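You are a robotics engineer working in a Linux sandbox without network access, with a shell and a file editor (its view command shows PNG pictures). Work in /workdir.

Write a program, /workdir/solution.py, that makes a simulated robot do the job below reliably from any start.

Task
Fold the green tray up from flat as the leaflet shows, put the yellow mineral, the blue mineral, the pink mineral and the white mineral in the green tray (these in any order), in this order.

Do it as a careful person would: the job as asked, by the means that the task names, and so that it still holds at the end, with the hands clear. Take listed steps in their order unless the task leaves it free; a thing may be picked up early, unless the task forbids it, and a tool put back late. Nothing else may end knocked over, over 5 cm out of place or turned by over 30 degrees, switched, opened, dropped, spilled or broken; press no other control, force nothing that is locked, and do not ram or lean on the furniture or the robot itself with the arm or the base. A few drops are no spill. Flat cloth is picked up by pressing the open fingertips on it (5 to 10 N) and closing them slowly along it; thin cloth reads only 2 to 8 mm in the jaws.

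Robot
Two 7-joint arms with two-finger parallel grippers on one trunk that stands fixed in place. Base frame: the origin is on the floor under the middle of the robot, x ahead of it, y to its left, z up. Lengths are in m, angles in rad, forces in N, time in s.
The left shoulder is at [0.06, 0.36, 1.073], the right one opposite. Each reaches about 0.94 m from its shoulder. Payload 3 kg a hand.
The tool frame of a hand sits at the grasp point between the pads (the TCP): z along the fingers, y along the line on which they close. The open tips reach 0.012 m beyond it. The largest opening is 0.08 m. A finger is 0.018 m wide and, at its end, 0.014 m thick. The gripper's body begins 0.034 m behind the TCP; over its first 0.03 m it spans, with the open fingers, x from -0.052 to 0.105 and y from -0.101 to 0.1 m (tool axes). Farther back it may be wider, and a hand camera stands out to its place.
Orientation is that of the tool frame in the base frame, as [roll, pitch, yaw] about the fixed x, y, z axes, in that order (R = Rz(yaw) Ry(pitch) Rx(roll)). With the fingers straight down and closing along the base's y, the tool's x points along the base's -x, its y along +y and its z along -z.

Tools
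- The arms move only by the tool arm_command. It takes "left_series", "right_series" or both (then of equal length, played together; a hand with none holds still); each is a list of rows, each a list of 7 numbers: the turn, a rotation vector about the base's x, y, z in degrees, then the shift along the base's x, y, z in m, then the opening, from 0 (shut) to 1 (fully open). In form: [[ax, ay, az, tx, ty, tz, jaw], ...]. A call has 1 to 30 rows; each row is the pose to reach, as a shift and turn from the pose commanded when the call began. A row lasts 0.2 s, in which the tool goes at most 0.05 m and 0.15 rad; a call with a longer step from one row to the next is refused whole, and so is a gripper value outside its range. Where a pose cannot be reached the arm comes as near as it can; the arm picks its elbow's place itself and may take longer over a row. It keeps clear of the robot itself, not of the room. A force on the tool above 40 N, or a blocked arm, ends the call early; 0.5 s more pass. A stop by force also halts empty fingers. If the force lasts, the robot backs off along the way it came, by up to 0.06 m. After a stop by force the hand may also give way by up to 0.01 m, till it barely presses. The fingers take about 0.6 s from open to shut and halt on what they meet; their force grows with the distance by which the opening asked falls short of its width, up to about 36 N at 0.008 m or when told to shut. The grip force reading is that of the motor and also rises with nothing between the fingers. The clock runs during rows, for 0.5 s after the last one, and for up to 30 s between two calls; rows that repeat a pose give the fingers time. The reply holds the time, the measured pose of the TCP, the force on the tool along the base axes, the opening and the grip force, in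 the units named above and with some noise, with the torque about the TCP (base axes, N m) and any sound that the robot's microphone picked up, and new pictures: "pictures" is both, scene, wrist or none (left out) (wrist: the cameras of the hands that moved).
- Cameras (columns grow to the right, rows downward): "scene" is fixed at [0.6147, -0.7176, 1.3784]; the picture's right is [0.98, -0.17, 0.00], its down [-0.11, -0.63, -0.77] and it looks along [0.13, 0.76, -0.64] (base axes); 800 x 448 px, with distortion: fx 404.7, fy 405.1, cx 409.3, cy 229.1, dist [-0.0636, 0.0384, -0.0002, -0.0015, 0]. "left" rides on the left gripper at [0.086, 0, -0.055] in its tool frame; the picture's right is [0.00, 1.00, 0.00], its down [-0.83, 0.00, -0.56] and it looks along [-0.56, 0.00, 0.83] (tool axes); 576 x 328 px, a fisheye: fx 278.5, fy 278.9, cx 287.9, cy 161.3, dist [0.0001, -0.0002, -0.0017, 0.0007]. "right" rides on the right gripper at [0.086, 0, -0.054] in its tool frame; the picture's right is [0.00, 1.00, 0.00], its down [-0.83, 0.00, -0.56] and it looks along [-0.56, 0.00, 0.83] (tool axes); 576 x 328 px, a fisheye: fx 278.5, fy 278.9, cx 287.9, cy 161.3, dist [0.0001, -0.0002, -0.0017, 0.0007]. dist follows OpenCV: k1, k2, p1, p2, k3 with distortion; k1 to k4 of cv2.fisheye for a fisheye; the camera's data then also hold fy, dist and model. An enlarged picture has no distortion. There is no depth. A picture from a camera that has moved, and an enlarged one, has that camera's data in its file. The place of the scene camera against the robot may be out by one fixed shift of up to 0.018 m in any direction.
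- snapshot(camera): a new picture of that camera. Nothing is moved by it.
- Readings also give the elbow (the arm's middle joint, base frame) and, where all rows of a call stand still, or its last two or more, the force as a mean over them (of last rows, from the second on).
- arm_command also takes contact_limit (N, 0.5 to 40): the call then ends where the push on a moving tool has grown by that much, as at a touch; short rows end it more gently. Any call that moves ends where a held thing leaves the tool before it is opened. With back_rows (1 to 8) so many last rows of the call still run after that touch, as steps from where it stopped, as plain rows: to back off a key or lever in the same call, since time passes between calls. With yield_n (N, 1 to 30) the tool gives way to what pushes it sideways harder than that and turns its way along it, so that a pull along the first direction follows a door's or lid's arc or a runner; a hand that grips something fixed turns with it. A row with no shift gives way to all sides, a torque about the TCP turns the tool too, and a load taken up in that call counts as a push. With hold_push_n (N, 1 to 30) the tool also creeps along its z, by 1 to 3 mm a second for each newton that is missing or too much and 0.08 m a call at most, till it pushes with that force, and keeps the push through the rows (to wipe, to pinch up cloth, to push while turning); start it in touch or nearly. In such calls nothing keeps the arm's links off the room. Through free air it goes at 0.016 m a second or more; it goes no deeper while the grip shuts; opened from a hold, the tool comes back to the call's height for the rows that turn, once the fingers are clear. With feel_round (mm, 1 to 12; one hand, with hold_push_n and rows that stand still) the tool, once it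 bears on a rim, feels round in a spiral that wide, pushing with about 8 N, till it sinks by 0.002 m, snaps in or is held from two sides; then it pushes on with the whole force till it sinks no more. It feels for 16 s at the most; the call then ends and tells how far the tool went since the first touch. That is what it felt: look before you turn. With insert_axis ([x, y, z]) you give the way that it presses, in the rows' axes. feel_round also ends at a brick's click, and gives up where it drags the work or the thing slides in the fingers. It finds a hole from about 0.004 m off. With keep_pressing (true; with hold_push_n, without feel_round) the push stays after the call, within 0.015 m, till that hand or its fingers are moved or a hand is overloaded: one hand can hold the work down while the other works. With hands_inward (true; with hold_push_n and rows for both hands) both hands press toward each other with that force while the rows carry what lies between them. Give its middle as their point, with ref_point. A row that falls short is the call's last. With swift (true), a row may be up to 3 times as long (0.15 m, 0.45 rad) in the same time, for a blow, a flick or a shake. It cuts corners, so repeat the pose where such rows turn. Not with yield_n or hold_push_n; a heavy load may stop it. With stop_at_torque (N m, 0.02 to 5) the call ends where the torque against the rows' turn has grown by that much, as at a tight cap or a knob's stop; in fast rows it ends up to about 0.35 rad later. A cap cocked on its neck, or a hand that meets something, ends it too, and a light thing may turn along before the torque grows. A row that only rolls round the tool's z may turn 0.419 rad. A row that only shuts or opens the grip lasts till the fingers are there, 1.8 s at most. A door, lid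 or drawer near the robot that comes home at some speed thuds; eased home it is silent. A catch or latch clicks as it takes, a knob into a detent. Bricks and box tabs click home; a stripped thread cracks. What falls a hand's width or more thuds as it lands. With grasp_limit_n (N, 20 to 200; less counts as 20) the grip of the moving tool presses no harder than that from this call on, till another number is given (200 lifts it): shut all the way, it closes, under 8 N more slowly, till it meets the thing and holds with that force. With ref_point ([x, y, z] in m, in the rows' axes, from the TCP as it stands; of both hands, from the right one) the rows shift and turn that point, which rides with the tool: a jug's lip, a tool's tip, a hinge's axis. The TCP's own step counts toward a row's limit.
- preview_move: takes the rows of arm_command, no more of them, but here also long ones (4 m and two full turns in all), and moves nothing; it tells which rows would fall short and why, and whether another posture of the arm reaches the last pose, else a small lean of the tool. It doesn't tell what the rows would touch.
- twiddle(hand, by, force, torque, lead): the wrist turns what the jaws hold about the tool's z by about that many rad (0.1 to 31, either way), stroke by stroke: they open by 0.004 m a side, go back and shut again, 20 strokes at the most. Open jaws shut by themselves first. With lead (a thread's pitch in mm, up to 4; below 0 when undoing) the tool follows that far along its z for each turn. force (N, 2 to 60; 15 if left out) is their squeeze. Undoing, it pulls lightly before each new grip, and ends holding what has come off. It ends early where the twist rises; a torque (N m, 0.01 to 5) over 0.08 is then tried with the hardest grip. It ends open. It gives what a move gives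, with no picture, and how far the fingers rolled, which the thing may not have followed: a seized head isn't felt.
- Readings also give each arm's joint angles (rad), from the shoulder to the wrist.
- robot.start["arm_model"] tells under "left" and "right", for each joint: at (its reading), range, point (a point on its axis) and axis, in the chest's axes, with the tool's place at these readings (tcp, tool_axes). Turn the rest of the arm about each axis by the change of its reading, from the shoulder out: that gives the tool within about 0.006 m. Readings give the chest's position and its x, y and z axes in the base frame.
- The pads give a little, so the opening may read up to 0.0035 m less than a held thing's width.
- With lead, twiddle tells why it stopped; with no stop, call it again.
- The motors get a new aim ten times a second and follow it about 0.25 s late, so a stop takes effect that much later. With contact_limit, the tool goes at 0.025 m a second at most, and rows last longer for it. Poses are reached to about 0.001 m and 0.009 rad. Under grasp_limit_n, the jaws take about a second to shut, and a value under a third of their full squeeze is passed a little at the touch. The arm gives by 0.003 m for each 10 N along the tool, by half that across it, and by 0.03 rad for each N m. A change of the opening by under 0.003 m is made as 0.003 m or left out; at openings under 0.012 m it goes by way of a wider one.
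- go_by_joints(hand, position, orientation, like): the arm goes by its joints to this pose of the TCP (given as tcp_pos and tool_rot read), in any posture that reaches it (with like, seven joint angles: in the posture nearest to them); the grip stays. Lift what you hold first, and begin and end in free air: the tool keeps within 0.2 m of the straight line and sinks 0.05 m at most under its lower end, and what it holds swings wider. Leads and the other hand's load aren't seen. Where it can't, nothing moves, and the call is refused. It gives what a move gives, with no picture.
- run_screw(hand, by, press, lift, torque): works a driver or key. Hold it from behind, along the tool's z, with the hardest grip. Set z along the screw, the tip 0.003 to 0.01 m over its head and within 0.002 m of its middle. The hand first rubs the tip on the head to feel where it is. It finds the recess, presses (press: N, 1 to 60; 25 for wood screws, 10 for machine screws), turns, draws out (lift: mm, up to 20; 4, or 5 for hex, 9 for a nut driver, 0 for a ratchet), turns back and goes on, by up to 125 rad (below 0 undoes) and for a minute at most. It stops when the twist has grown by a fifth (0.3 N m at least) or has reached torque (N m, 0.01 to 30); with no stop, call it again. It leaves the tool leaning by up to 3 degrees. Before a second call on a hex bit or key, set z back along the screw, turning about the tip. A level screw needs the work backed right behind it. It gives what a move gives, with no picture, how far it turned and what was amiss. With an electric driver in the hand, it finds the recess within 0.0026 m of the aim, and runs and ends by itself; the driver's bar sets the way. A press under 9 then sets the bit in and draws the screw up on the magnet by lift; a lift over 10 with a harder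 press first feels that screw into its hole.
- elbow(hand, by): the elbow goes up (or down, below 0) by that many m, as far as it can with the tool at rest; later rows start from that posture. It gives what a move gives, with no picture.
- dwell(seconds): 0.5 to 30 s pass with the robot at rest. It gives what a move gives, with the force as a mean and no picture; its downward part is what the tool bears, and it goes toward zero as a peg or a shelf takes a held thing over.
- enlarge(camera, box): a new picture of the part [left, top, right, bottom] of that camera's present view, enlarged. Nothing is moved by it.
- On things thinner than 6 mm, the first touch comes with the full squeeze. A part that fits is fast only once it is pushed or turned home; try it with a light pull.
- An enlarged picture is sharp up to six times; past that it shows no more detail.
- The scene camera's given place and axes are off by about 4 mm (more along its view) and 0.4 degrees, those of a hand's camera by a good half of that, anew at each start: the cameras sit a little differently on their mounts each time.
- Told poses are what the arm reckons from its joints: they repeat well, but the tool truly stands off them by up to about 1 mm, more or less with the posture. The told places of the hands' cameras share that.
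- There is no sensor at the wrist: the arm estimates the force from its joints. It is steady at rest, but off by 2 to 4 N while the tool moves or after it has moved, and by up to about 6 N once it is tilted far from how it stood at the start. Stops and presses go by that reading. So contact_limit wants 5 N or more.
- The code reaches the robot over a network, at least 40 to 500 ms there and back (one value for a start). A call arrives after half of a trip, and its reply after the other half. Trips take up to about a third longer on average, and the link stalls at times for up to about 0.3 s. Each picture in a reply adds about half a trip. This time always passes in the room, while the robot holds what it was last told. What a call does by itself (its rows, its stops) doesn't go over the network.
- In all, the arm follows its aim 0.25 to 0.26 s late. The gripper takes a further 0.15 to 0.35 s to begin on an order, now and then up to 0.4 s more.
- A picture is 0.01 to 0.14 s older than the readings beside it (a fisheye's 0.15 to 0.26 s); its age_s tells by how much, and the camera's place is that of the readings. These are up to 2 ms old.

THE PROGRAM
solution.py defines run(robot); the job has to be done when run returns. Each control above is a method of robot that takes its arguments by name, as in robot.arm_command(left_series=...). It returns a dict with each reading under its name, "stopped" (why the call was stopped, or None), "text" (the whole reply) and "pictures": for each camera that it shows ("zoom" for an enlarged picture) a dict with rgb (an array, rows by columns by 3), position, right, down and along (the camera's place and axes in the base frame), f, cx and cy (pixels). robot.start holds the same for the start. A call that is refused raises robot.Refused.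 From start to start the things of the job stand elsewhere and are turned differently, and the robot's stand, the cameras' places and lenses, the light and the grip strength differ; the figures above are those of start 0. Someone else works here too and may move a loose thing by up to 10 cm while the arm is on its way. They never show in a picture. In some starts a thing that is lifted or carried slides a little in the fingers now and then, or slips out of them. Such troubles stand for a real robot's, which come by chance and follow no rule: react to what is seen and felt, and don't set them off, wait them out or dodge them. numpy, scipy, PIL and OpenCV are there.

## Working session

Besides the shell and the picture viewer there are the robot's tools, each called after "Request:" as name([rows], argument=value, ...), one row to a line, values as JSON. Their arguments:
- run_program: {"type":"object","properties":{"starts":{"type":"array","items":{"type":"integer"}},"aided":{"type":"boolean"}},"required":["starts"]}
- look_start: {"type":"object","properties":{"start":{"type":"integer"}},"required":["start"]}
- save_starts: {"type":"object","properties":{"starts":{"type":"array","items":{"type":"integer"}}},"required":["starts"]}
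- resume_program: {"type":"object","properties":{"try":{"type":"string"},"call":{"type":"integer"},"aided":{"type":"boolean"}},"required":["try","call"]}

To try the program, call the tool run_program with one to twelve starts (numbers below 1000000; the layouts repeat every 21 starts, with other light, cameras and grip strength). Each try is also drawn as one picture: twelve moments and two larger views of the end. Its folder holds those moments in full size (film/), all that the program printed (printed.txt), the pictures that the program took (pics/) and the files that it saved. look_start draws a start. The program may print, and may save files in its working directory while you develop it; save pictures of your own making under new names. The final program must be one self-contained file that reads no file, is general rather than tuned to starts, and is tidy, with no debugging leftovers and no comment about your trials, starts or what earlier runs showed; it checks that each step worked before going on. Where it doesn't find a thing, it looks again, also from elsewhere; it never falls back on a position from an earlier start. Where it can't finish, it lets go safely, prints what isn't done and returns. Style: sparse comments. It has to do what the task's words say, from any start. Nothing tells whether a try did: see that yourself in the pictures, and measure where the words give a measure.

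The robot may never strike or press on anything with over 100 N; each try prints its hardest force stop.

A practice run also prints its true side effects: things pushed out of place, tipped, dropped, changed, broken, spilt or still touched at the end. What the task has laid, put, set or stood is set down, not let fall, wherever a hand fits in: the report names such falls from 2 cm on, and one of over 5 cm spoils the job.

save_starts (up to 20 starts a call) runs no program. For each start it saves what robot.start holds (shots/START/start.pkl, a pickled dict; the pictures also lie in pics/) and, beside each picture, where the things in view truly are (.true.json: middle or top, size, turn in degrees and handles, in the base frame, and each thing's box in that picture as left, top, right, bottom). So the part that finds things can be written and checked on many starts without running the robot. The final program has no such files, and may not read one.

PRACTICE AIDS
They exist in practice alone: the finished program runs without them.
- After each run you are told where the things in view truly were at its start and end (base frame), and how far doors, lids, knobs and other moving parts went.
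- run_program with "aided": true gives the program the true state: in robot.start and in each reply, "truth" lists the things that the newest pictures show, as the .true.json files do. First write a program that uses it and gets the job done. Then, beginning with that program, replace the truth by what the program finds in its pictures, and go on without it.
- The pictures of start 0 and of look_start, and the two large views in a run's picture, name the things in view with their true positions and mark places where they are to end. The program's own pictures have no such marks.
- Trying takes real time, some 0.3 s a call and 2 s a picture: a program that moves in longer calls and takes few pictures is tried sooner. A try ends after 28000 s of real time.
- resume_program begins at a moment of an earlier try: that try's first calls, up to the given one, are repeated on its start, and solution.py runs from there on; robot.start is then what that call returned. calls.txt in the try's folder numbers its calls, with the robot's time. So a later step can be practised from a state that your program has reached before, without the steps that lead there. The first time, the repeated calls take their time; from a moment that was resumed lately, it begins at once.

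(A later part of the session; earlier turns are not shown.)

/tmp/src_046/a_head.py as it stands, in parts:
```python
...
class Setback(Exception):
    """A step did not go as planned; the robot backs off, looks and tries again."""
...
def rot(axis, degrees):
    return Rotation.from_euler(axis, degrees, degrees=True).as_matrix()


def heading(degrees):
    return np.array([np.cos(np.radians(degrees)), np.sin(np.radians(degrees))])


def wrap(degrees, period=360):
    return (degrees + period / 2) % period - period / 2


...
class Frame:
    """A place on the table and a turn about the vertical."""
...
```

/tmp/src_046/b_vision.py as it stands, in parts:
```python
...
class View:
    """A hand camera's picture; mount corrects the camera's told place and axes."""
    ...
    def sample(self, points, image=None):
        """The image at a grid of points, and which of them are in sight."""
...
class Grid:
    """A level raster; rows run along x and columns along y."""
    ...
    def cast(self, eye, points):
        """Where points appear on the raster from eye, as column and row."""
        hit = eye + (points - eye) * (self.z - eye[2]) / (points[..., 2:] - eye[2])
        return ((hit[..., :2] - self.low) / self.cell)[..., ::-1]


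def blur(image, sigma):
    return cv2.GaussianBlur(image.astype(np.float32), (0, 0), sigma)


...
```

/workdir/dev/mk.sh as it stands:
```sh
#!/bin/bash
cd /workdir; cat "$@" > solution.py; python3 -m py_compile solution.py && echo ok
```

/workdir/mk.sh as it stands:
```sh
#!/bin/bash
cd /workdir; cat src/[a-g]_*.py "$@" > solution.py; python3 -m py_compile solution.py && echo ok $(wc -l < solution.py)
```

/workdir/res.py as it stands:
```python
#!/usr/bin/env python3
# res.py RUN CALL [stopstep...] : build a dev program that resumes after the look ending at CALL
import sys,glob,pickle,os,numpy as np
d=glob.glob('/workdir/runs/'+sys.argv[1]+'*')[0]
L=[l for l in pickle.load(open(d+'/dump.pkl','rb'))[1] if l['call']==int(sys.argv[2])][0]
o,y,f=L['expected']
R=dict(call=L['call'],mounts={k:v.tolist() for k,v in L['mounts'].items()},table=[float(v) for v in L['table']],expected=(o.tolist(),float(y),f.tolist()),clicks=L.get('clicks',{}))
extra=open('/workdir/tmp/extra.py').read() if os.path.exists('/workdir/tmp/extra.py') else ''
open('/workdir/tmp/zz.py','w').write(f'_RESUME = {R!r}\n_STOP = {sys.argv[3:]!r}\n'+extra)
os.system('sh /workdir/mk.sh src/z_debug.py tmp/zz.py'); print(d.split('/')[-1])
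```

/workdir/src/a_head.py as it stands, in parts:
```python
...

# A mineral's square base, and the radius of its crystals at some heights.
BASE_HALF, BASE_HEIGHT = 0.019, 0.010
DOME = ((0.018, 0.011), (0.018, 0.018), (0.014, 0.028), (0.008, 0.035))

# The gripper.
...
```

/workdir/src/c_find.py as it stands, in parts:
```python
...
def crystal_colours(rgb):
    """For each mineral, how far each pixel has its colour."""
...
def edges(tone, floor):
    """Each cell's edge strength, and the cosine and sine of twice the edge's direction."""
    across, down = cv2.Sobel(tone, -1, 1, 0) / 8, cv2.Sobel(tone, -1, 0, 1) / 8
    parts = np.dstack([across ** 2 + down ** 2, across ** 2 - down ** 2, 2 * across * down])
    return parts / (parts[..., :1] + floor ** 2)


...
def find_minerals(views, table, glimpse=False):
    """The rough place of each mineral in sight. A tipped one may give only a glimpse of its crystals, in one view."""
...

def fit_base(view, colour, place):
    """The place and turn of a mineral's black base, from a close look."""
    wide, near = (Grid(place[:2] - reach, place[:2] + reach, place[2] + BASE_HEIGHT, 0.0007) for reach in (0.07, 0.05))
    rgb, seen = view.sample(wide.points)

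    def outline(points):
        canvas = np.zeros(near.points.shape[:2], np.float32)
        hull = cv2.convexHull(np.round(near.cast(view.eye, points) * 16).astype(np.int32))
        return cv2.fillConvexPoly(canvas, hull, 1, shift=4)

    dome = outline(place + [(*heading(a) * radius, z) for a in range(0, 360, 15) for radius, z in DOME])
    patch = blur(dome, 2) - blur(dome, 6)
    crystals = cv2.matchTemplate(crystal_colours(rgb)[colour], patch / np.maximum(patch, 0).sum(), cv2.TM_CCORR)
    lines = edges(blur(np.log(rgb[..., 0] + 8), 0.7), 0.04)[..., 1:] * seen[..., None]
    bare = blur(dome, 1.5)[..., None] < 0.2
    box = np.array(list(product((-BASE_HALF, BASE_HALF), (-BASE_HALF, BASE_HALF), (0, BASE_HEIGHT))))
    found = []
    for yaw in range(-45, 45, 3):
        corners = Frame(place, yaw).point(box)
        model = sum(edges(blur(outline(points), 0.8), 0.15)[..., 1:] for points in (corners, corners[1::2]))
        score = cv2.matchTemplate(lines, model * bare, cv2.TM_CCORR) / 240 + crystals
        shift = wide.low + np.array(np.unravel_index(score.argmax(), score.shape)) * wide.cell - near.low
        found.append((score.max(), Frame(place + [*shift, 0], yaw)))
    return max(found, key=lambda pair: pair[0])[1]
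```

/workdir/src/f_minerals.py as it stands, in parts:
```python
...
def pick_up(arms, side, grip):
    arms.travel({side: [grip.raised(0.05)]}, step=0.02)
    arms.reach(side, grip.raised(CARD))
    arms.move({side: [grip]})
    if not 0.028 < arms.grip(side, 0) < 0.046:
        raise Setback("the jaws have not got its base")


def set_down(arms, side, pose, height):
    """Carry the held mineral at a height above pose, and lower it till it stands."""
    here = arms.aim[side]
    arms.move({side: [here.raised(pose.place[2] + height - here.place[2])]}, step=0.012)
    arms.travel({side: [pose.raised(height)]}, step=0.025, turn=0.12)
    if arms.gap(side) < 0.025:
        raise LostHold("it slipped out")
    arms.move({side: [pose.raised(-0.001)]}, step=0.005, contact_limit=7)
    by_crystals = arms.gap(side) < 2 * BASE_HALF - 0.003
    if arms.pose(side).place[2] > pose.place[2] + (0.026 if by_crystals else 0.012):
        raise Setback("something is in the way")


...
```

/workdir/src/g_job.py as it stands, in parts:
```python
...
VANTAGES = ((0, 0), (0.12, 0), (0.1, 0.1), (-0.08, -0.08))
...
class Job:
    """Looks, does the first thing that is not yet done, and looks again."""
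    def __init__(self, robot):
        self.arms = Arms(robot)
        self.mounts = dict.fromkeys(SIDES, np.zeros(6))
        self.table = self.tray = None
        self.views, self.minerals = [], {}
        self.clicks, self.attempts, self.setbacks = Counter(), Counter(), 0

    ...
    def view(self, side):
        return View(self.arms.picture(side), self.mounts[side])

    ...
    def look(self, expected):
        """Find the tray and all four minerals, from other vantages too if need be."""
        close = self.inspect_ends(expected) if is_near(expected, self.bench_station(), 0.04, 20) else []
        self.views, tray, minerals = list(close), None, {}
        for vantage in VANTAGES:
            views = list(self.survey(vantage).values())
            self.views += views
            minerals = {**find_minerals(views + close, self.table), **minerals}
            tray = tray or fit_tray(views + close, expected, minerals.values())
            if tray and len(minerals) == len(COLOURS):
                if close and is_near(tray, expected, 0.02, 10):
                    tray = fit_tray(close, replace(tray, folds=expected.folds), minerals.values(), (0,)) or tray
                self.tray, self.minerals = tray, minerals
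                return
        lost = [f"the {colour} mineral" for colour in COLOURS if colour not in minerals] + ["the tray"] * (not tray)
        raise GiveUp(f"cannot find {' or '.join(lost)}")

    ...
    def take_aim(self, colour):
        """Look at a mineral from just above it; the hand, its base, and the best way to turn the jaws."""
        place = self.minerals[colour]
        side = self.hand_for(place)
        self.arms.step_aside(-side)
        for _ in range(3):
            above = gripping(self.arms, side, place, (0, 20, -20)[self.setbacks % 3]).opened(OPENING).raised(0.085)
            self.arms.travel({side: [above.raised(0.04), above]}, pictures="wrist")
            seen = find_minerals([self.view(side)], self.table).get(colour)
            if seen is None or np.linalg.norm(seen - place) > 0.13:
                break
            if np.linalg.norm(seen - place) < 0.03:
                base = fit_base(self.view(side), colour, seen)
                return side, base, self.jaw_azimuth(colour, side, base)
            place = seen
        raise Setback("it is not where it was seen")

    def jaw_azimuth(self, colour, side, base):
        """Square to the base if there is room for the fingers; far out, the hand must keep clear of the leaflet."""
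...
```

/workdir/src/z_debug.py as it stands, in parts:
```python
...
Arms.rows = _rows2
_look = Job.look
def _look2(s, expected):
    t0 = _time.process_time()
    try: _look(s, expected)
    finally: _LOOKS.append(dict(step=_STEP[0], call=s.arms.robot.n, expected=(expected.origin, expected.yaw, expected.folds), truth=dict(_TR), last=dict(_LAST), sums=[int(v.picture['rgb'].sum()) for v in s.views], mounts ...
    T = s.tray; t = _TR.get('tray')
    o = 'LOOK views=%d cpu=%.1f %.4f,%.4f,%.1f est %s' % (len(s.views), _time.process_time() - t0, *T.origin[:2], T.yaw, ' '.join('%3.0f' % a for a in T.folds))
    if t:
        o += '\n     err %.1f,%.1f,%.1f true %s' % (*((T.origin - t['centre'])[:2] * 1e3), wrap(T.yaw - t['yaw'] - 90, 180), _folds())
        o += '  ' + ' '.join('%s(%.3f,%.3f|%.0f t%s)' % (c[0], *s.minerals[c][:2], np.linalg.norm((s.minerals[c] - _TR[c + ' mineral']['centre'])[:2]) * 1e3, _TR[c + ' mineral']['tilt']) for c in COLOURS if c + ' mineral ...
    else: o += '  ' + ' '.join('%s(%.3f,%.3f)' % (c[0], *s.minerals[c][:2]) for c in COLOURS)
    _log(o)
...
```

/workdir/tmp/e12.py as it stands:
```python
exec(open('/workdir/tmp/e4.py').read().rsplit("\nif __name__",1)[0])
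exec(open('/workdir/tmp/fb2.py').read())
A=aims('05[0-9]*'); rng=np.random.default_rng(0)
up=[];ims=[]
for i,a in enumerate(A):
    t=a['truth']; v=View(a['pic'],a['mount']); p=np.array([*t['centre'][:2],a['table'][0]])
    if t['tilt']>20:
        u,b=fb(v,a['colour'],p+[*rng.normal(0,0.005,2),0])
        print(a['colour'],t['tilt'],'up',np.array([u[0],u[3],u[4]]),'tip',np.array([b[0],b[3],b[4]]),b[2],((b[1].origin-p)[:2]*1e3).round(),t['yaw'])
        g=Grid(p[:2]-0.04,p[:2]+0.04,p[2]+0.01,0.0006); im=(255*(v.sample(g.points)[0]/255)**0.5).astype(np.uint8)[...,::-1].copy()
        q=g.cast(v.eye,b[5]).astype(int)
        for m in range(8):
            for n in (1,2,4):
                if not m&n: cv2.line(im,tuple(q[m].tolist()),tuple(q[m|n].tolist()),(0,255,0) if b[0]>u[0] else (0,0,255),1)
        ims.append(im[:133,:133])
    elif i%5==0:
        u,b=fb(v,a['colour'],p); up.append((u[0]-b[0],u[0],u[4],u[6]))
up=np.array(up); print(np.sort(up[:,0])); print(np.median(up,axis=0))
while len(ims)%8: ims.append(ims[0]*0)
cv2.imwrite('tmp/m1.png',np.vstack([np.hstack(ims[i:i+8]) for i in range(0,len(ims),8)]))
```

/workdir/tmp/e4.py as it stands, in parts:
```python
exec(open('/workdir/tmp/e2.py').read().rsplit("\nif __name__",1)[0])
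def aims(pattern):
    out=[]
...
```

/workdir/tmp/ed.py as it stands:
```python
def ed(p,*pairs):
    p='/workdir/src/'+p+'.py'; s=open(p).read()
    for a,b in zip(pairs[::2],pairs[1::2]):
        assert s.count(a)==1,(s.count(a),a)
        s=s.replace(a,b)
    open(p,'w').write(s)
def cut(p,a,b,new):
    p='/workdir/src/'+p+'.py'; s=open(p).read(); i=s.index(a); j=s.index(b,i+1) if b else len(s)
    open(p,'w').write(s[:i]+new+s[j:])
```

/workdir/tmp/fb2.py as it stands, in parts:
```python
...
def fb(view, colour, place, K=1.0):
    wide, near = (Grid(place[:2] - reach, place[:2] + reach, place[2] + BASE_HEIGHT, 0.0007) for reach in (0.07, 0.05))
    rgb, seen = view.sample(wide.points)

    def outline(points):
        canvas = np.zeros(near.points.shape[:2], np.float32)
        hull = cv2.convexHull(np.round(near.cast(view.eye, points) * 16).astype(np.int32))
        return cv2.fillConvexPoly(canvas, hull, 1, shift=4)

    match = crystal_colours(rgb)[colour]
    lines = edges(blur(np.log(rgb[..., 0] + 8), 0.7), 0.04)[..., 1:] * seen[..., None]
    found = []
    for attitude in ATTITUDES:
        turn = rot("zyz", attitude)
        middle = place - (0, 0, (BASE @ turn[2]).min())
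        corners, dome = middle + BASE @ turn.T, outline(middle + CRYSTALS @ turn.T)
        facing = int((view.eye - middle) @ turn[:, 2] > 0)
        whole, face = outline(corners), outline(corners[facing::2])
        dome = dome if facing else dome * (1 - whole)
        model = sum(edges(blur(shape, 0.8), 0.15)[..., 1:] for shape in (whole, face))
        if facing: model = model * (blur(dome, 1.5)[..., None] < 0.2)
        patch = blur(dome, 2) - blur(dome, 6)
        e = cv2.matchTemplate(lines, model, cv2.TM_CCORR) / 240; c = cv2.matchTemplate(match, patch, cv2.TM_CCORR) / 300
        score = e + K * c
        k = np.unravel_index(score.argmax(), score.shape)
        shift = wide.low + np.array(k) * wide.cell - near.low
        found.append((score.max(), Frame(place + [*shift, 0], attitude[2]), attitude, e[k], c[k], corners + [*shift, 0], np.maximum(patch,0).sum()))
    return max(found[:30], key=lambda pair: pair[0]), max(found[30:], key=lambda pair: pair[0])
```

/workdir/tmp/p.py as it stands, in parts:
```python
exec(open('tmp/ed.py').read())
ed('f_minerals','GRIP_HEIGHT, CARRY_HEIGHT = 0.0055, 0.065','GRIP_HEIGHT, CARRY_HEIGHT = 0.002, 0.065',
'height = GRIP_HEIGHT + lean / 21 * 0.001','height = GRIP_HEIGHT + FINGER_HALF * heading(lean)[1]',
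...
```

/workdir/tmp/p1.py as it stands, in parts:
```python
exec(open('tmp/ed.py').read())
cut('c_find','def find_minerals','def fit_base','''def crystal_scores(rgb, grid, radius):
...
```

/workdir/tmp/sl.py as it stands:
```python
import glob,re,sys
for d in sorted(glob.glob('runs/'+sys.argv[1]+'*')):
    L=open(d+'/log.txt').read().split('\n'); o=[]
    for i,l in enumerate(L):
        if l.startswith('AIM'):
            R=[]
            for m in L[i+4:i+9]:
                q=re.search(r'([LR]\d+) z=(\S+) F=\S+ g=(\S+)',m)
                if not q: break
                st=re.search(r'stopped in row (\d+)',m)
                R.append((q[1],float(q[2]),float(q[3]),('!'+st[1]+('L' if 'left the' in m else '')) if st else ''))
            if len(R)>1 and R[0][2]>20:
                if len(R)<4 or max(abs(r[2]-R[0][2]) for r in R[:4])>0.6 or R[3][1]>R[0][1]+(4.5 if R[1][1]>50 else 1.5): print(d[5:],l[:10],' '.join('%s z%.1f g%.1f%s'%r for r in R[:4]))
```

View /workdir/tmp/m1.png

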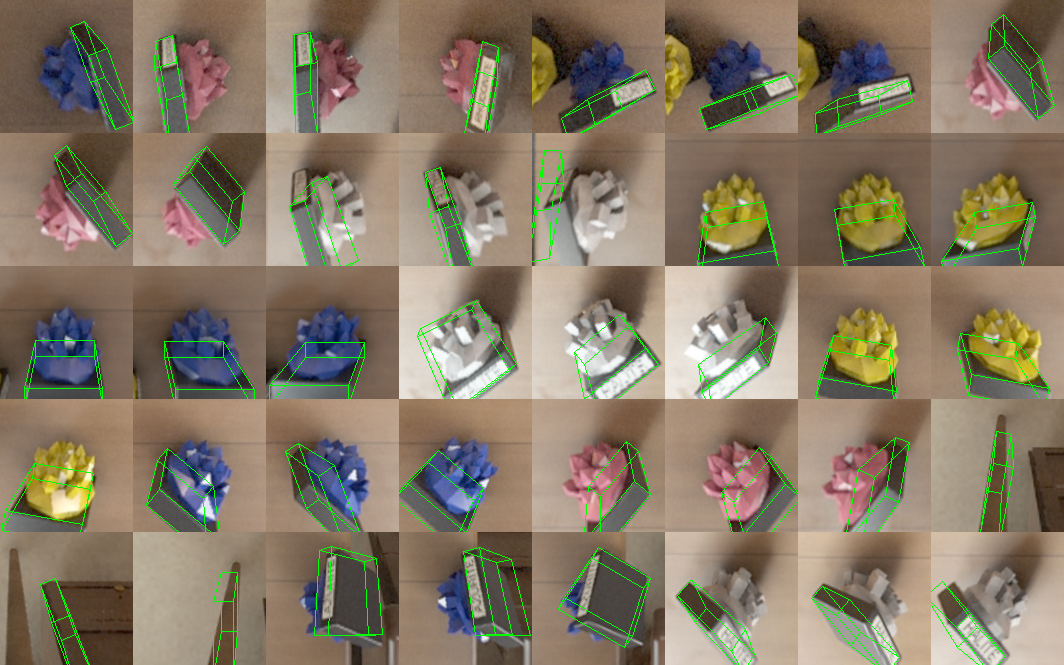

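```bash
cd /workdir && python3 - <<'EOF'
s=open('tmp/fb2.py').read()
s=s.replace("model = sum(edges(blur(shape, 0.8), 0.15)[..., 1:] for shape in (whole, face))","model = edges(blur(whole + face, 0.8), 0.15)[..., 1:]")
s=s.replace("/ 240","/ 200")
open('tmp/fb2.py','w').write(s)
s=open('tmp/e12.py').read()
s=s.replace("up.append((u[0]-b[0],u[0],u[4],u[6]))","up.append((u[0]-b[0],u[0],u[4],np.linalg.norm((u[1].origin-p)[:2])*1e3,abs(wrap(u[1].yaw-t['yaw'],90))))").replace("print(np.median(up,axis=0))","print(np.sort(up[:,1]),np.sort(up[:,3])[-8:],np.sort(up[:,4])[-8:])").replace("i%5==0","i%3==0")
s=s.replace("print(a['colour'],t['tilt'],'up',np.array([u[0],u[3],u[4]]),'tip',np.array([b[0],b[3],b[4]]),b[2],((b[1].origin-p)[:2]*1e3).round(),t['yaw'])","print(a['colour'][0],t['tilt'],'%.2f %.2f'%(b[0],b[0]-u[0]),*b[2],((b[1].origin-p)[:2]*1e3+5.5*heading(b[2][2])).round())")
open('tmp/e12.py','w').write(s)
EOF
time python3 tmp/e12.py | paste - - 
```

```text
b 88 2.39 0.91 0 90 290 [0. 3.]	p 111 2.64 1.24 0 112 90 [ 4. -2.]
p 111 3.13 1.80 0 112 90 [ 3. -1.]	p 125 2.46 1.26 0 112 260 [-0. -5.]
b 126 2.32 1.25 45 124 200 [1. 2.]	b 126 2.15 0.87 45 124 200 [0. 2.]
b 126 2.66 1.47 45 124 200 [ 2. -1.]	p 88 2.82 1.97 0 90 310 [-1.  2.]
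p 88 2.31 1.39 0 90 310 [-2.  0.]	p 88 3.36 2.03 0 90 310 [-3. -0.]
w 97 2.20 1.07 0 90 110 [-1. -0.]	w 97 3.06 1.94 0 90 110 [-0. -0.]
w 97 2.05 0.97 0 90 110 [-3.  1.]	y 89 2.59 1.02 0 90 190 [2. 1.]
y 89 2.73 1.11 0 90 190 [1. 0.]	y 89 2.67 1.02 0 90 190 [ 2. -1.]
b 88 2.99 1.18 0 90 180 [ 2. -1.]	b 88 3.01 1.00 0 90 180 [ 3. -1.]
b 88 3.12 1.22 0 90 180 [ 3. -2.]	w 99 2.39 1.35 0 90 220 [-2. -2.]
w 99 2.16 1.15 0 90 220 [-1. -4.]	w 99 1.97 1.12 0 90 220 [-4. -1.]
y 88 2.63 1.13 0 90 170 [ 2. -0.]	y 88 2.55 1.01 0 90 170 [ 1. -1.]
y 88 2.58 1.22 0 90 170 [-0. -3.]	b 88 3.36 1.73 0 90 140 [ 1. -0.]
b 88 2.55 0.85 0 90 140 [ 1. -1.]	b 88 3.09 1.40 0 90 140 [ 1. -0.]
p 88 2.81 1.37 0 90 230 [-0. -1.]	p 88 3.18 1.46 0 90 230 [3. 1.]
p 88 2.28 0.75 0 90 230 [3. 1.]	y 88 1.74 1.00 0 90 280 [25.  7.]
y 88 1.72 0.36 0 90 110 [ 8. 10.]	y 88 1.63 0.85 0 90 260 [-2.  6.]
b 113 1.65 0.42 45 124 290 [-9.  3.]	b 113 1.69 0.59 45 124 300 [-6.  2.]
b 113 1.80 0.59 45 124 290 [-7.  3.]	w 122 2.43 1.57 45 124 130 [-3.  1.]
w 122 2.12 1.20 45 124 140 [-3. -1.]	w 122 1.84 0.95 45 124 130 [-0. -3.]
[-0.02  0.07  0.2   0.21  0.25  0.29  0.29  0.31  0.32  0.32  0.33  0.41  0.49  0.5   0.58  0.6   0.63  0.65  0.69  0.72  0.78  0.79  0.8   0.87  0.88  0.89  0.91  0.92  0.93  0.93  1.01  1.02  1.02	  1.03  1.03  1.05  1.05  1.06  1.07  1.07  1.12  1.12  1.12  1.15  1.16  1.17  1.17  1.18  1.2   1.22  1.22  1.23  1.26  1.31  1.33  1.38  1.38  1.49]
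[1.63 1.73 1.76 1.83 1.84 1.87 1.93 1.93 1.96 2.   2.04 2.07 2.11 2.15 2.19 2.29 2.29 2.39 2.4  2.41 2.44 2.44 2.47 2.47 2.48 2.48 2.5  2.51 2.52 2.52 2.53 2.54 2.54 2.57 2.58 2.58 2.58 2.59 2.6	 2.61 2.64 2.65 2.66 2.71 2.72 2.72 2.74 2.77 2.78 2.8  2.82 2.89 2.93 2.99 3.   3.04 3.1  3.18] [1.75 1.97 2.02 2.06 2.43 2.69 2.73 3.  ] [2. 2. 2. 2. 2. 2. 2. 2.]
real	1m1.987s
user	1m1.969s
sys	0m0.208s
```

```bash
cd /workdir && cat > tmp/p2.py <<'EOF'
exec(open('tmp/ed.py').read())
cut('c_find','def fit_base',None,'''def fit_base(view, colour, place):
    """The place and turn of a mineral's black base, upright or tipped, from a close look; None if it is not there."""
    wide, near = (Grid(place[:2] - reach, place[:2] + reach, place[2] + 0.01, 0.0007) for reach in (0.07, 0.05))
    rgb, seen = view.sample(wide.points)
    match = crystal_colours(rgb)[colour]
    lines = edges(blur(np.log(rgb[..., 0] + 8), 0.7), 0.04)[..., 1:] * seen[..., None]

    def outline(points):
        canvas = np.zeros(near.points.shape[:2], np.float32)
        hull = cv2.convexHull(np.round(near.cast(view.eye, points) * 16).astype(np.int32))
        return cv2.fillConvexPoly(canvas, hull, 1, shift=4)

    def trial(spin, tilt, yaw):
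        turn = rot("zyz", (spin, tilt, yaw))
        middle = place - (0, 0, (BASE @ turn[2]).min())
        corners, dome = middle + BASE @ turn.T, outline(middle + CRYSTALS @ turn.T)
        facing = int((view.eye - middle) @ turn[:, 2] > 0)
        model = edges(blur(outline(corners) + outline(corners[facing::2]), 0.8), 0.15)[..., 1:]
        if facing:
            model *= blur(dome, 1.5)[..., None] < 0.2
        else:
            dome *= 1 - outline(corners)
        score = (cv2.matchTemplate(lines, model, cv2.TM_CCORR) / 200
                 + cv2.matchTemplate(match, blur(dome, 2) - blur(dome, 6), cv2.TM_CCORR) / 300)
        shift = wide.low + np.array(np.unravel_index(score.argmax(), score.shape)) * wide.cell - near.low
        return score.max() + 0.25 * (tilt == 0), Frame(place + [*shift, 0], yaw)

    found = [trial(0, 0, yaw) for yaw in range(-45, 45, 3)]
    found += [trial(spin, tilt, yaw) for spin, tilt in TIPPED for yaw in range(0, 360, 10)]
    score, base = max(found, key=lambda pair: pair[0])
    return base if score > 1.1 else None


''')
ed('a_head','''# A mineral's square base, and the radius of its crystals at some heights.
BASE_HALF, BASE_HEIGHT = 0.019, 0.010
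DOME = ((0.018, 0.011), (0.018, 0.018), (0.014, 0.028), (0.008, 0.035))
''','''# A mineral about its middle, and the ways it can lie once tipped (spin about its axis, tilt).
BASE_HALF = 0.019
BASE = np.array(list(product((-BASE_HALF, BASE_HALF), (-BASE_HALF, BASE_HALF), (-0.013, -0.003))))
CRYSTALS = np.array([(radius * np.cos(angle), radius * np.sin(angle), z) for angle in np.radians(range(0, 360, 15))
                     for radius, z in ((0.018, -0.002), (0.018, 0.005), (0.014, 0.015), (0.008, 0.022))])
TIPPED = ((0, 90), (0, 112), (45, 124))
''')
ed('f_minerals','< 0.046:','< 0.056:','2 * BASE_HALF - 0.003','2 * BASE_HALF - 0.0012')
ed('g_job','''        self.views, self.minerals = [], {}
''','''        self.minerals = {}
''',
'''        self.views, tray, minerals = list(close), None, {}
''','''        every, tray, minerals = list(close), None, {}
''',
'''            self.views += views
            minerals = {**find_minerals(views + close, self.table), **minerals}
''','''            every += views
            minerals = {**find_minerals(views + close, self.table), **minerals}
            if vantage == VANTAGES[-1]:
                minerals = {**find_minerals(every, self.table, glimpse=True), **minerals}
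''',
'''            seen = find_minerals([self.view(side)], self.table).get(colour)
            if seen is None or np.linalg.norm(seen - place) > 0.13:
                break
            if np.linalg.norm(seen - place) < 0.03:
                base = fit_base(self.view(side), colour, seen)
                return side, base, self.jaw_azimuth(colour, side, base)
            place = seen
        raise Setback("it is not where it was seen")
''','''            seen = find_minerals([self.view(side)], self.table).get(colour, place)
            shift = np.linalg.norm(seen - place)
            if not 0.03 < shift < 0.13:
                break
            place = seen
        base = fit_base(self.view(side), colour, seen if shift < 0.13 else place)
        if base is None:
            raise Setback("it is not where it was seen")
        return side, base, self.jaw_azimuth(colour, side, base)
''')
ed('z_debug',"_look = Job.look\n","""_view = Job.view
def _view2(s, side):
    v = _view(s, side); s.__dict__.setdefault('views', []).append(v); return v
Job.view = _view2
_look = Job.look
""","    t0 = _time.process_time()\n","    t0 = _time.process_time(); s.views = []\n")
EOF
python3 tmp/p2.py; cat > tmp/e11.py <<'EOF'
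exec(open('/workdir/tmp/e4.py').read().rsplit("\nif __name__",1)[0])
s=open('/workdir/src/c_find.py').read(); s=s[s.index('def fit_base'):].replace("return base if score > 1.1 else None","return score, base").replace('def fit_base','def fb'); exec(s)
A=aims('05[0-5]*'); rng=np.random.default_rng(0)
em=[]
for i,a in enumerate(A):
    t=a['truth']; v=View(a['pic'],a['mount']); p=np.array([*t['centre'][:2],a['table'][0]])
    if i%5==0: em.append(fb(v,a['colour'],p+[*heading(rng.uniform(-100,100))*0.08,0])[0])
print(np.sort(em))
EOF
time python3 tmp/e11.py; ./res.py 055_start17 292
```

```text
[0.33 0.34 0.35 0.38 0.39 0.42 0.46 0.47 0.51 0.53 0.54 0.61 0.73 0.77 0.79 0.87 0.98 1.05 1.07 1.12 1.25 1.3  1.41 1.42 1.62 1.83 1.88 1.96 2.11 2.15]
ok 1354
055_start17
real	0m19.039s
user	0m19.116s
sys	0m0.116s
```

Request:
resume_program(try="055_start17", call=292, aided=true)

```text
start 17: the program ran to its end; ended at 857 s after 42 calls; force stops 0; side effects: none; picture: runs/060_start17/film.png
truly, at the start (base frame, m): green tray middle [0.719, -0.079, 0.741], turned -58.0 degrees; yellow mineral middle [0.692, 0.242, 0.758], turned -74.0 degrees; green tray inside top [0.723, -0.077, 0.743], turned -58.0 degrees; blue mineral middle [0.806, 0.27, 0.759], turned -120.0 degrees; pink mineral middle [0.567, -0.253, 0.759], turned -59.0 degrees; white mineral middle [0.712, -0.3, 0.759], turned -90.0 degrees; green tray right front ear middle [0.709, -0.223, 0.741], turned to 0.0 degrees (shut 90.0, open 0.0); green tray front wall middle [0.646, -0.124, 0.741], turned to 0.0 degrees (shut 90.0, open 0.0); green tray left inner wall middle [0.63, 0.067, 0.741], turned to 0.0 degrees (shut 90.0, open 0.0); green tray right outer wall middle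 [0.781, -0.179, 0.741], turned to 0.0 degrees (shut 90.0, open 0.0); green tray right wall top middle [0.795, -0.202, 0.741], turned to 0.0 degrees (shut 90.0, open 0.0); green tray left wall top middle [0.644, 0.045, 0.741], turned to 0.0 degrees (shut 90.0, open 0.0); green tray right inner wall middle [0.809, -0.225, 0.741], turned to 0.0 degrees (shut 90.0, open 0.0); green tray left back ear middle [0.73, 0.065, 0.741], turned to 0.0 degrees (shut 90.0, open 0.0); green tray left outer wall middle [0.658, 0.021, 0.741], turned to 0.0 degrees (shut 90.0, open 0.0); green tray left front ear middle [0.586, -0.023, 0.741], turned to 0.0 degrees (shut 90.0, open 0.0)
truly, at the end (base frame, m): green tray middle [0.617, -0.044, 0.741], turned -90.0 degrees; yellow mineral middle [0.643, -0.044, 0.761], turned -88.0 degrees; green tray inside top [0.621, -0.044, 0.743], turned -90.0 degrees; blue mineral middle [0.592, -0.043, 0.762], turned -91.0 degrees; pink mineral middle [0.621, -0.098, 0.76], turned 180.0 degrees; white mineral middle [0.618, 0.007, 0.762], turned 90.0 degrees; green tray right wall top middle [0.617, -0.135, 0.79], turned to 88.7 degrees (shut 90.0, open 0.0); green tray left wall top middle [0.617, 0.046, 0.79], turned to 88.5 degrees (shut 90.0, open 0.0); green tray right outer wall middle [0.617, -0.138, 0.766], turned to 89.4 degrees (shut 90.0, open 0.0); green tray right inner wall middle [0.617, -0.131, 0.766], turned to 90.5 degrees (shut 90.0, open 0.0); green tray left outer wall middle [0.617, 0.049, 0.766], turned to 89.4 degrees (shut 90.0, open 0.0); green tray left inner wall middle [0.617, 0.042, 0.766], turned to 90.6 degrees (shut 90.0, open 0.0); green tray front wall middle [0.555, -0.044, 0.766], turned to 89.4 degrees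 (shut 90.0, open 0.0); green tray back wall middle [0.679, -0.044, 0.766], turned to 89.4 degrees (shut 90.0, open 0.0)
truly, parts that move: green tray right front ear turns from 90 (shut) to 0 (open) degrees: 0 at the start, -21.6 to 153.6 on the way, 89.5 at the end; green tray front wall turns from 90 (shut) to 0 (open) degrees: 0 at the start, -0.3 to 143.7 on the way, 89.4 at the end; green tray left inner wall turns from 90 (shut) to 0 (open) degrees: 0 at the start, 0 to 109.9 on the way, 90.6 at the end; green tray right outer wall turns from 90 (shut) to 0 (open) degrees: 0 at the start, 0 to 90.6 on the way, 89.4 at the end; green tray right wall top turns from 90 (shut) to 0 (open) degrees: 0 at the start, 0 to 98.7 on the way, 88.7 at the end; green tray left wall top turns from 90 (shut) to 0 (open) degrees: 0 at the start, 0 to 99 on the way, 88.5 at the end; green tray right inner wall turns from 90 (shut) to 0 (open) degrees: 0 at the start, 0 to 105.4 on the way, 90.5 at the end; green tray left back ear turns from 90 (shut) to 0 (open) degrees: 0 at the start, -19 to 151.7 on the way, 89.5 at the end
Trying to put the pink mineral in the tray: what the hand held got away.
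The tray is folded and holds all four minerals.
```

```bash
cd /workdir && cut -c1-230 runs/060_start17/log.txt | sed 's/| .* @/| @/' | head -70
```

```text
    #293 t=756 arm_c L13 z=218.4 F=1,1,-0 g=77.5 R13 z=218.5 F=-0,1,-0 g=80.0 | @0.617,-0.044,0 t0 
    #294 t=760 arm_c L14 z=303.1 F=0,1,0 g=77.5 R14 z=303.4 F=-1,1,-0 g=80.0 | @0.617,-0.044,0 t0 
LOOK views=4 cpu=2.7 0.6178,-0.0442,-0.2 est  89  89  89  90  92  92  87  89  91  89  89  90
     err 0.8,-0.2,-0.2 true   -   -  90  90  90  90  89  88  91  89  89  90  y(0.643,-0.042|2 t0) b(0.593,-0.042|2 t0) p(0.717,-0.380|2 t111) w(0.801,-0.336|14 t0)
STEP put the pink mineral in the tray after call 294 {1: 2, -1: 2}
    #295 t=764 arm_c L5 z=302.9 F=-0,1,-1 g=77.5 | @0.617,-0.044,0 t0 
    #296 t=766 arm_c R9 z=87.2 F=-1,1,1 g=80.0 | @0.617,-0.044,0 t0 
AIM pink -1 [ 0.7207 -0.389   0.7402] 90 0.0 [ 1.7 -7. ] 10.0
    #297 t=768 arm_c R3 z=52.4 F=-0,1,0 g=65.9 | @0.617,-0.044,0 t0 
    #298 t=771 arm_c R10 z=5.3 F=-1,2,1 g=65.9 | @0.617,-0.044,0 t0 
    #299 t=772 arm_c R1 z=1.9 F=-1,2,2 g=65.9 | @0.617,-0.044,0 t0 
    #300 t=774 arm_c R3 z=2.0 F=-1,2,2 g=41.2 | @0.617,-0.044,0 t0 
    #301 t=776 arm_c R6 z=70.4 F=-0,2,-0 g=41.2 | @0.617,-0.044,0 t0 
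    #302 t=778 arm_c R15 z=69.9 F=-2,2,-0 g=0.0 | @0.617,-0.044,0 t0 stopped in row 10 (right hand): the held thing left the tool; the commanded pose is now the measured one
    #303 t=780 dwell | @0.617,-0.044,0 t0 
    #304 t=781 arm_c R3 z=69.8 F=-2,2,-0 g=15.0 | @0.617,-0.044,0 t0 
    #305 t=783 arm_c R5 z=129.3 F=-0,1,-1 g=15.0 | @0.617,-0.044,0 t0 
    #306 t=786 arm_c L13 z=218.2 F=-1,2,-0 g=77.5 R13 z=218.1 F=-0,2,0 g=80.0 | @0.617,-0.044,0 t0 
    #307 t=789 arm_c L14 z=303.3 F=1,2,-1 g=77.5 R14 z=303.3 F=-1,1,0 g=80.0 | @0.617,-0.044,0 t0 
LOOK views=4 cpu=2.7 0.6173,-0.0447,-0.1 est  89  89  89  90  92  92  88  89  92  88  89  90
     err 0.3,-0.7,-0.1 true   -   -  90  90  90  90  89  88  91  89  89  90  y(0.641,-0.044|2 t0) b(0.593,-0.042|2 t0) p(0.599,-0.190|4 t101) w(0.795,-0.324|10 t0)
STEP put the pink mineral in the tray after call 307 {1: 2, -1: 2}
    #308 t=794 arm_c L5 z=303.4 F=-1,1,-1 g=77.5 | @0.617,-0.044,0 t0 
    #309 t=796 arm_c R7 z=87.3 F=-1,1,-1 g=80.0 | @0.617,-0.044,0 t0 
AIM pink -1 [ 0.5935 -0.1856  0.7402] 350 80.0 [-2.5  2.4] 0.0
    #310 t=799 arm_c R9 z=51.9 F=-1,1,1 g=65.0 | @0.617,-0.044,0 t0 
    #311 t=802 arm_c R10 z=6.1 F=-2,2,2 g=65.0 | @0.617,-0.044,0 t0 
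    #312 t=803 arm_c R1 z=2.5 F=-1,2,1 g=65.0 | @0.617,-0.044,0 t0 
    #313 t=804 arm_c R3 z=3.4 F=-1,2,4 g=39.1 | @0.617,-0.044,0 t0 
    #314 t=806 arm_c R6 z=70.1 F=-0,1,-0 g=38.4 | @0.617,-0.044,0 t0 
    #315 t=808 arm_c R5 z=69.7 F=-1,1,-0 g=38.4 | @0.617,-0.044,0 t0 
    #316 t=812 arm_c R14 z=7.5 F=-1,1,1 g=38.4 | @0.617,-0.044,0 t0 stopped in row 14 (right hand): changed by as much as was asked; the commanded pose now lies on the row's line, as
    #317 t=813 arm_c R3 z=7.4 F=-1,1,0 g=50.3 | @0.617,-0.044,0 t0 
    #318 t=815 arm_c R5 z=77.6 F=0,1,-0 g=50.3 | @0.617,-0.044,0 t0 
    #319 t=818 arm_c L13 z=217.9 F=0,2,-0 g=77.5 R13 z=218.7 F=0,2,0 g=80.0 | @0.617,-0.044,0 t0 
    #320 t=821 arm_c L14 z=303.7 F=-0,0,-1 g=77.5 R14 z=302.3 F=-0,1,0 g=80.0 | @0.617,-0.044,0 t0 
    #321 t=826 arm_c L5 z=303.2 F=-1,1,-1 g=77.5 R5 z=303.3 F=-0,1,-0 g=80.0 | @0.617,-0.044,0 t0 
LOOK views=6 cpu=3.7 0.6173,-0.0442,-0.0 est  89  90  89  90  92  91  87  91  94  89  92  95
     err 0.3,-0.2,-0.0 true   -   -  90  90  90  90  89  88  91  89  89  90  y(0.643,-0.042|2 t0) b(0.593,-0.042|2 t0) p(0.625,-0.094|6 t101) w(0.801,-0.334|14 t0)
STEP put the white mineral in the tray after call 321 {1: 2, -1: 2}
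    #322 t=828 arm_c L5 z=302.7 F=0,1,-1 g=77.5 | @0.617,-0.044,0 t0 
    #323 t=830 arm_c R8 z=87.0 F=-0,1,1 g=80.0 | @0.617,-0.044,0 t0 
AIM white -1 [ 0.7869 -0.3298  0.7402] 0 0.0 [-1.1  1.2] 0.0
    #324 t=832 arm_c R4 z=53.1 F=-1,2,1 g=66.1 | @0.617,-0.044,0 t0 
    #325 t=835 arm_c R10 z=5.2 F=-0,2,1 g=66.1 | @0.617,-0.044,0 t0 
    #326 t=836 arm_c R1 z=1.8 F=-0,2,1 g=66.1 | @0.617,-0.044,0 t0 
    #327 t=837 arm_c R3 z=1.8 F=-0,2,1 g=37.4 | @0.617,-0.044,0 t0 
    #328 t=839 arm_c R6 z=69.8 F=-1,1,0 g=37.4 | @0.617,-0.044,0 t0 
    #329 t=843 arm_c R17 z=70.4 F=-2,1,0 g=37.4 | @0.617,-0.044,0 t0 
    #330 t=846 arm_c R14 z=4.5 F=-2,1,3 g=37.4 | @0.617,-0.044,0 t0 
    #331 t=848 arm_c R3 z=3.6 F=-1,1,0 g=49.4 | @0.617,-0.044,0 t0 
    #332 t=850 arm_c R5 z=73.5 F=-1,2,-0 g=49.4 | @0.617,-0.044,0 t0 
    #333 t=853 arm_c L13 z=218.4 F=-0,1,-0 g=77.5 R13 z=218.0 F=-1,2,0 g=80.0 | @0.617,-0.044,0 t0 
    #334 t=856 arm_c L14 z=303.7 F=-1,-0,-0 g=77.5 R14 z=302.6 F=-0,1,0 g=80.0 | @0.617,-0.044,0 t0 
LOOK views=4 cpu=2.5 0.6172,-0.0443,-0.0 est  89  89  89  88  90  91  87  90  98  89  92  95
     err 0.2,-0.3,-0.0 true   -   -  90  90  90  90  89  88  91  89  89  90  y(0.643,-0.042|2 t0) b(0.593,-0.040|3 t0) p(0.625,-0.094|6 t101) w(0.619,0.004|3 t0)
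STEP done after call 334 {1: 2, -1: 2}
```

```bash
cd /workdir && ./res.py 056_start8 309
```

```text
ok 1354
056_start8
```

Request:
resume_program(try="056_start8", call=309, aided=true)

```text
start 8: the program ran to its end; ended at 1030 s after 79 calls; force stops 0; side effects: none; picture: runs/061_start8/film.png
truly, at the start (base frame, m): green tray middle [0.739, -0.075, 0.741], turned -93.0 degrees; yellow mineral middle [0.639, 0.184, 0.758], turned -66.0 degrees; green tray inside top [0.743, -0.075, 0.743], turned -93.0 degrees; blue mineral middle [0.716, 0.218, 0.759], turned -123.0 degrees; pink mineral middle [0.686, -0.375, 0.759], turned -64.0 degrees; white mineral middle [0.811, -0.361, 0.759], turned -50.0 degrees; green tray left front ear middle [0.661, 0.046, 0.741], turned to 0.0 degrees (shut 90.0, open 0.0); green tray right front ear middle [0.649, -0.187, 0.741], turned to 0.0 degrees (shut 90.0, open 0.0); green tray front wall middle [0.654, -0.071, 0.741], turned to 0.0 degrees (shut 90.0, open 0.0); green tray left inner wall middle [0.748, 0.096, 0.741], turned to 0.0 degrees (shut 90.0, open 0.0); green tray left wall top middle [0.747, 0.069, 0.741], turned to 0.0 degrees (shut 90.0, open 0.0); green tray left outer wall middle [0.745, 0.042, 0.741], turned to 0.0 degrees (shut 90.0, open 0.0); green tray right inner wall middle [0.73, -0.247, 0.741], turned to 0.0 degrees (shut 90.0, open 0.0); green tray right wall top middle [0.731, -0.22, 0.741], turned to 0.0 degrees (shut 90.0, open 0.0); green tray right outer wall middle [0.733, -0.193, 0.741], turned to 0.0 degrees (shut 90.0, open 0.0); green tray left back ear middle [0.83, 0.037, 0.741], turned to 0.0 degrees (shut 90.0, open 0.0)
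truly, at the end (base frame, m): green tray middle [0.622, -0.042, 0.741], turned -88.0 degrees; yellow mineral middle [0.649, -0.042, 0.761], turned -177.0 degrees; green tray inside top [0.626, -0.042, 0.743], turned -88.0 degrees; blue mineral middle [0.592, -0.042, 0.761], turned 11.0 degrees; pink mineral middle [0.624, -0.093, 0.762], turned 90.0 degrees; white mineral middle [0.623, 0.011, 0.762], turned -14.0 degrees; green tray right wall top middle [0.624, -0.132, 0.79], turned to 90.2 degrees (shut 90.0, open 0.0); green tray left wall top middle [0.619, 0.048, 0.79], turned to 88.3 degrees (shut 90.0, open 0.0); green tray right outer wall middle [0.624, -0.136, 0.766], turned to 89.4 degrees (shut 90.0, open 0.0); green tray right inner wall middle [0.624, -0.128, 0.766], turned to 89.0 degrees (shut 90.0, open 0.0); green tray left outer wall middle [0.619, 0.052, 0.766], turned to 89.4 degrees (shut 90.0, open 0.0); green tray left inner wall middle [0.619, 0.044, 0.766], turned to 90.8 degrees (shut 90.0, open 0.0); green tray front wall middle [0.56, -0.044, 0.766], turned to 89.4 degrees (shut 90.0, open 0.0); green tray back wall middle [0.683, -0.04, 0.766], turned to 89.4 degrees (shut 90.0, open 0.0)
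truly, parts that move: green tray left front ear turns from 90 (shut) to 0 (open) degrees: 0 at the start, 0 to 0 on the way, 0 at the end; green tray right front ear turns from 90 (shut) to 0 (open) degrees: 0 at the start, 0 to 89.5 on the way, 89.5 at the end; green tray front wall turns from 90 (shut) to 0 (open) degrees: 0 at the start, 0 to 89.4 on the way, 89.4 at the end; green tray left inner wall turns from 90 (shut) to 0 (open) degrees: 0 at the start, 0 to 91 on the way, 90.8 at the end; green tray left wall top turns from 90 (shut) to 0 (open) degrees: 0 at the start, 0 to 88.3 on the way, 88.3 at the end; green tray left outer wall turns from 90 (shut) to 0 (open) degrees: 0 at the start, 0 to 89.4 on the way, 89.4 at the end; green tray right inner wall turns from 90 (shut) to 0 (open) degrees: 0 at the start, 0 to 89.2 on the way, 89 at the end; green tray right wall top turns from 90 (shut) to 0 (open) degrees: 0 at the start, 0 to 90.2 on the way, 90.2 at the end
Trying to put the yellow mineral in the tray: what the hand held got away.
Trying to put the pink mineral in the tray: what the hand held got away.
The tray is folded and holds all four minerals.
```

```bash
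cd /workdir && ./lg.py 061; python3 tmp/sl.py 061; ./res.py 058_start16 315
```

```text
== 061_start8
 > 0.622,-0.042,2 V4 b:e2,t98 w:e6,t97 F=88/89 B=90/89 LF=111 LB=98 RF=87 RB=88 Lo=87/89 Lt=91/88 Li=97/91 Ro=88/89 Rt=88/90 Ri=92/89
put yellow in tray #311 aim 9 8.0 [1.2 0.3] 0.0 [#318 lost] > 0.622,-0.043,2 V4 b:e2,t98 w:e6,t97
put yellow in tray #323 aim 42 24.0 [-0.5  0.6] 0.0 > 0.623,-0.041,2 V4 b:e2,t98 w:e6,t97
put blue in tray #336 aim 210 30.0 [4.  1.7] -9.0 > 0.623,-0.042,2 V4 b:e1,t98 w:e7,t97
put pink in tray #349 aim 18 18.0 [ 0.3 -0.6] -1.0 [#356 lost] > 0.623,-0.043,2 V4 b:e1,t98 w:e9,t97
put pink in tray #361 aim -27 -26.0 [ 1.  -1.4] 1.0 > 0.623,-0.043,2 V4 b:e3,t98 w:e6,t97 B=107/89
put white in tray #375 aim 250 -20.0 [-2.6  2.9] 16.0 > 0.621,-0.043,2 V4 b:e3,t98 w:e7,t97 B=105/89 LF=92 Li=102/91
done #388
061_start8 AIM yellow L3 z2.9 g37.8 L6 z63.0 g0.0!6L
061_start8 AIM pink - R3 z2.1 g37.5 R6 z54.3 g27.4!5L
ok 1354
058_start16
```

Request:
resume_program(try="058_start16", call=315, aided=true)

```text
start 16: the program ran to its end; ended at 1034 s after 55 calls; force stops 0; side effects: none; picture: runs/062_start16/film.png
truly, at the start (base frame, m): green tray middle [0.737, -0.031, 0.741], turned -95.0 degrees; yellow mineral middle [0.653, 0.224, 0.758], turned -118.0 degrees; green tray inside top [0.741, -0.031, 0.743], turned -95.0 degrees; blue mineral middle [0.816, 0.25, 0.759], turned -109.0 degrees; pink mineral middle [0.602, -0.316, 0.759], turned -114.0 degrees; white mineral middle [0.791, -0.348, 0.759], turned -101.0 degrees; green tray right front ear middle [0.642, -0.14, 0.741], turned to 0.0 degrees (shut 90.0, open 0.0); green tray left inner wall middle [0.752, 0.141, 0.741], turned to 0.0 degrees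 (shut 90.0, open 0.0); green tray left front ear middle [0.663, 0.093, 0.741], turned to 0.0 degrees (shut 90.0, open 0.0); green tray left wall top middle [0.749, 0.114, 0.741], turned to 0.0 degrees (shut 90.0, open 0.0); green tray left outer wall middle [0.747, 0.086, 0.741], turned to 0.0 degrees (shut 90.0, open 0.0); green tray right inner wall middle [0.722, -0.202, 0.741], turned to 0.0 degrees (shut 90.0, open 0.0); green tray right wall top middle [0.724, -0.175, 0.741], turned to 0.0 degrees (shut 90.0, open 0.0); green tray right outer wall middle [0.726, -0.148, 0.741], turned to 0.0 degrees (shut 90.0, open 0.0); green tray front wall middle [0.651, -0.023, 0.741], turned to 0.0 degrees (shut 90.0, open 0.0); green tray left back ear middle [0.831, 0.079, 0.741], turned to 0.0 degrees (shut 90.0, open 0.0)
truly, at the end (base frame, m): green tray middle [0.615, -0.041, 0.741], turned -89.0 degrees; yellow mineral middle [0.636, -0.04, 0.763], turned -92.0 degrees; green tray inside top [0.619, -0.04, 0.743], turned -89.0 degrees; blue mineral middle [0.581, -0.041, 0.762], turned -89.0 degrees; pink mineral middle [0.617, -0.091, 0.763], turned 94.0 degrees; white mineral middle [0.615, 0.008, 0.762], turned 1.0 degrees; green tray right wall top middle [0.617, -0.131, 0.79], turned to 87.0 degrees (shut 90.0, open 0.0); green tray left wall top middle [0.613, 0.05, 0.79], turned to 88.6 degrees (shut 90.0, open 0.0); green tray right outer wall middle [0.617, -0.134, 0.766], turned to 89.4 degrees (shut 90.0, open 0.0); green tray right inner wall middle [0.617, -0.127, 0.766], turned to 92.2 degrees (shut 90.0, open 0.0); green tray left outer wall middle [0.613, 0.053, 0.766], turned to 89.4 degrees (shut 90.0, open 0.0); green tray left inner wall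 middle [0.613, 0.046, 0.766], turned to 90.6 degrees (shut 90.0, open 0.0); green tray front wall middle [0.553, -0.042, 0.766], turned to 89.4 degrees (shut 90.0, open 0.0); green tray back wall middle [0.677, -0.039, 0.766], turned to 89.4 degrees (shut 90.0, open 0.0)
truly, parts that move: green tray right front ear turns from 90 (shut) to 0 (open) degrees: 0 at the start, 0 to 0 on the way, 0 at the end; green tray left inner wall turns from 90 (shut) to 0 (open) degrees: 0 at the start, 0 to 90.6 on the way, 90.6 at the end; green tray left front ear turns from 90 (shut) to 0 (open) degrees: 0 at the start, 0 to 0 on the way, 0 at the end; green tray left wall top turns from 90 (shut) to 0 (open) degrees: 0 at the start, 0 to 88.6 on the way, 88.6 at the end; green tray left outer wall turns from 90 (shut) to 0 (open) degrees: 0 at the start, 0 to 89.4 on the way, 89.4 at the end; green tray right inner wall turns from 90 (shut) to 0 (open) degrees: 0 at the start, 0 to 92.2 on the way, 92.2 at the end; green tray right wall top turns from 90 (shut) to 0 (open) degrees: 0 at the start, 0 to 87 on the way, 87 at the end; green tray right outer wall turns from 90 (shut) to 0 (open) degrees: 0 at the start, 0 to 89.4 on the way, 89.4 at the end
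The tray is folded and holds all four minerals.
```

```bash
cd /workdir && ./lg.py 062; python3 tmp/sl.py 062
```

```text
== 062_start16
 > 0.615,-0.040,1 V4 y:e1,t88 b:e1,t88 p:e1,t88 F=89/89 B=89/89 LF=91 LB=90 RF=91 RB=90 Lo=89/89 Lt=89/89 Li=91/91 Ro=89/89 Rt=87/87 Ri=90/92
put yellow in tray #317 aim 170 -10.0 [ 6.2 -1.7] 3.0 > 0.616,-0.040,1 V4 y:e0,t88 b:e1,t88 p:e1,t88
put blue in tray #331 aim 140 -40.0 [ 5.6 -4.4] 2.0 > 0.615,-0.041,2 V4 y:e0,t88 b:e1,t88 p:e1,t88
put pink in tray #344 aim 230 -40.0 [4.5 4.2] -1.0 > 0.616,-0.040,1 V4 y:e0,t88 b:e1,t88 p:e4,t88
put white in tray #357 aim -12 -12.0 [ 0.4 -1.3] 0.0 > 0.616,-0.041,2 V4 y:e0,t88 b:e1,t88 p:e6,t88 B=106/89
done #370
```

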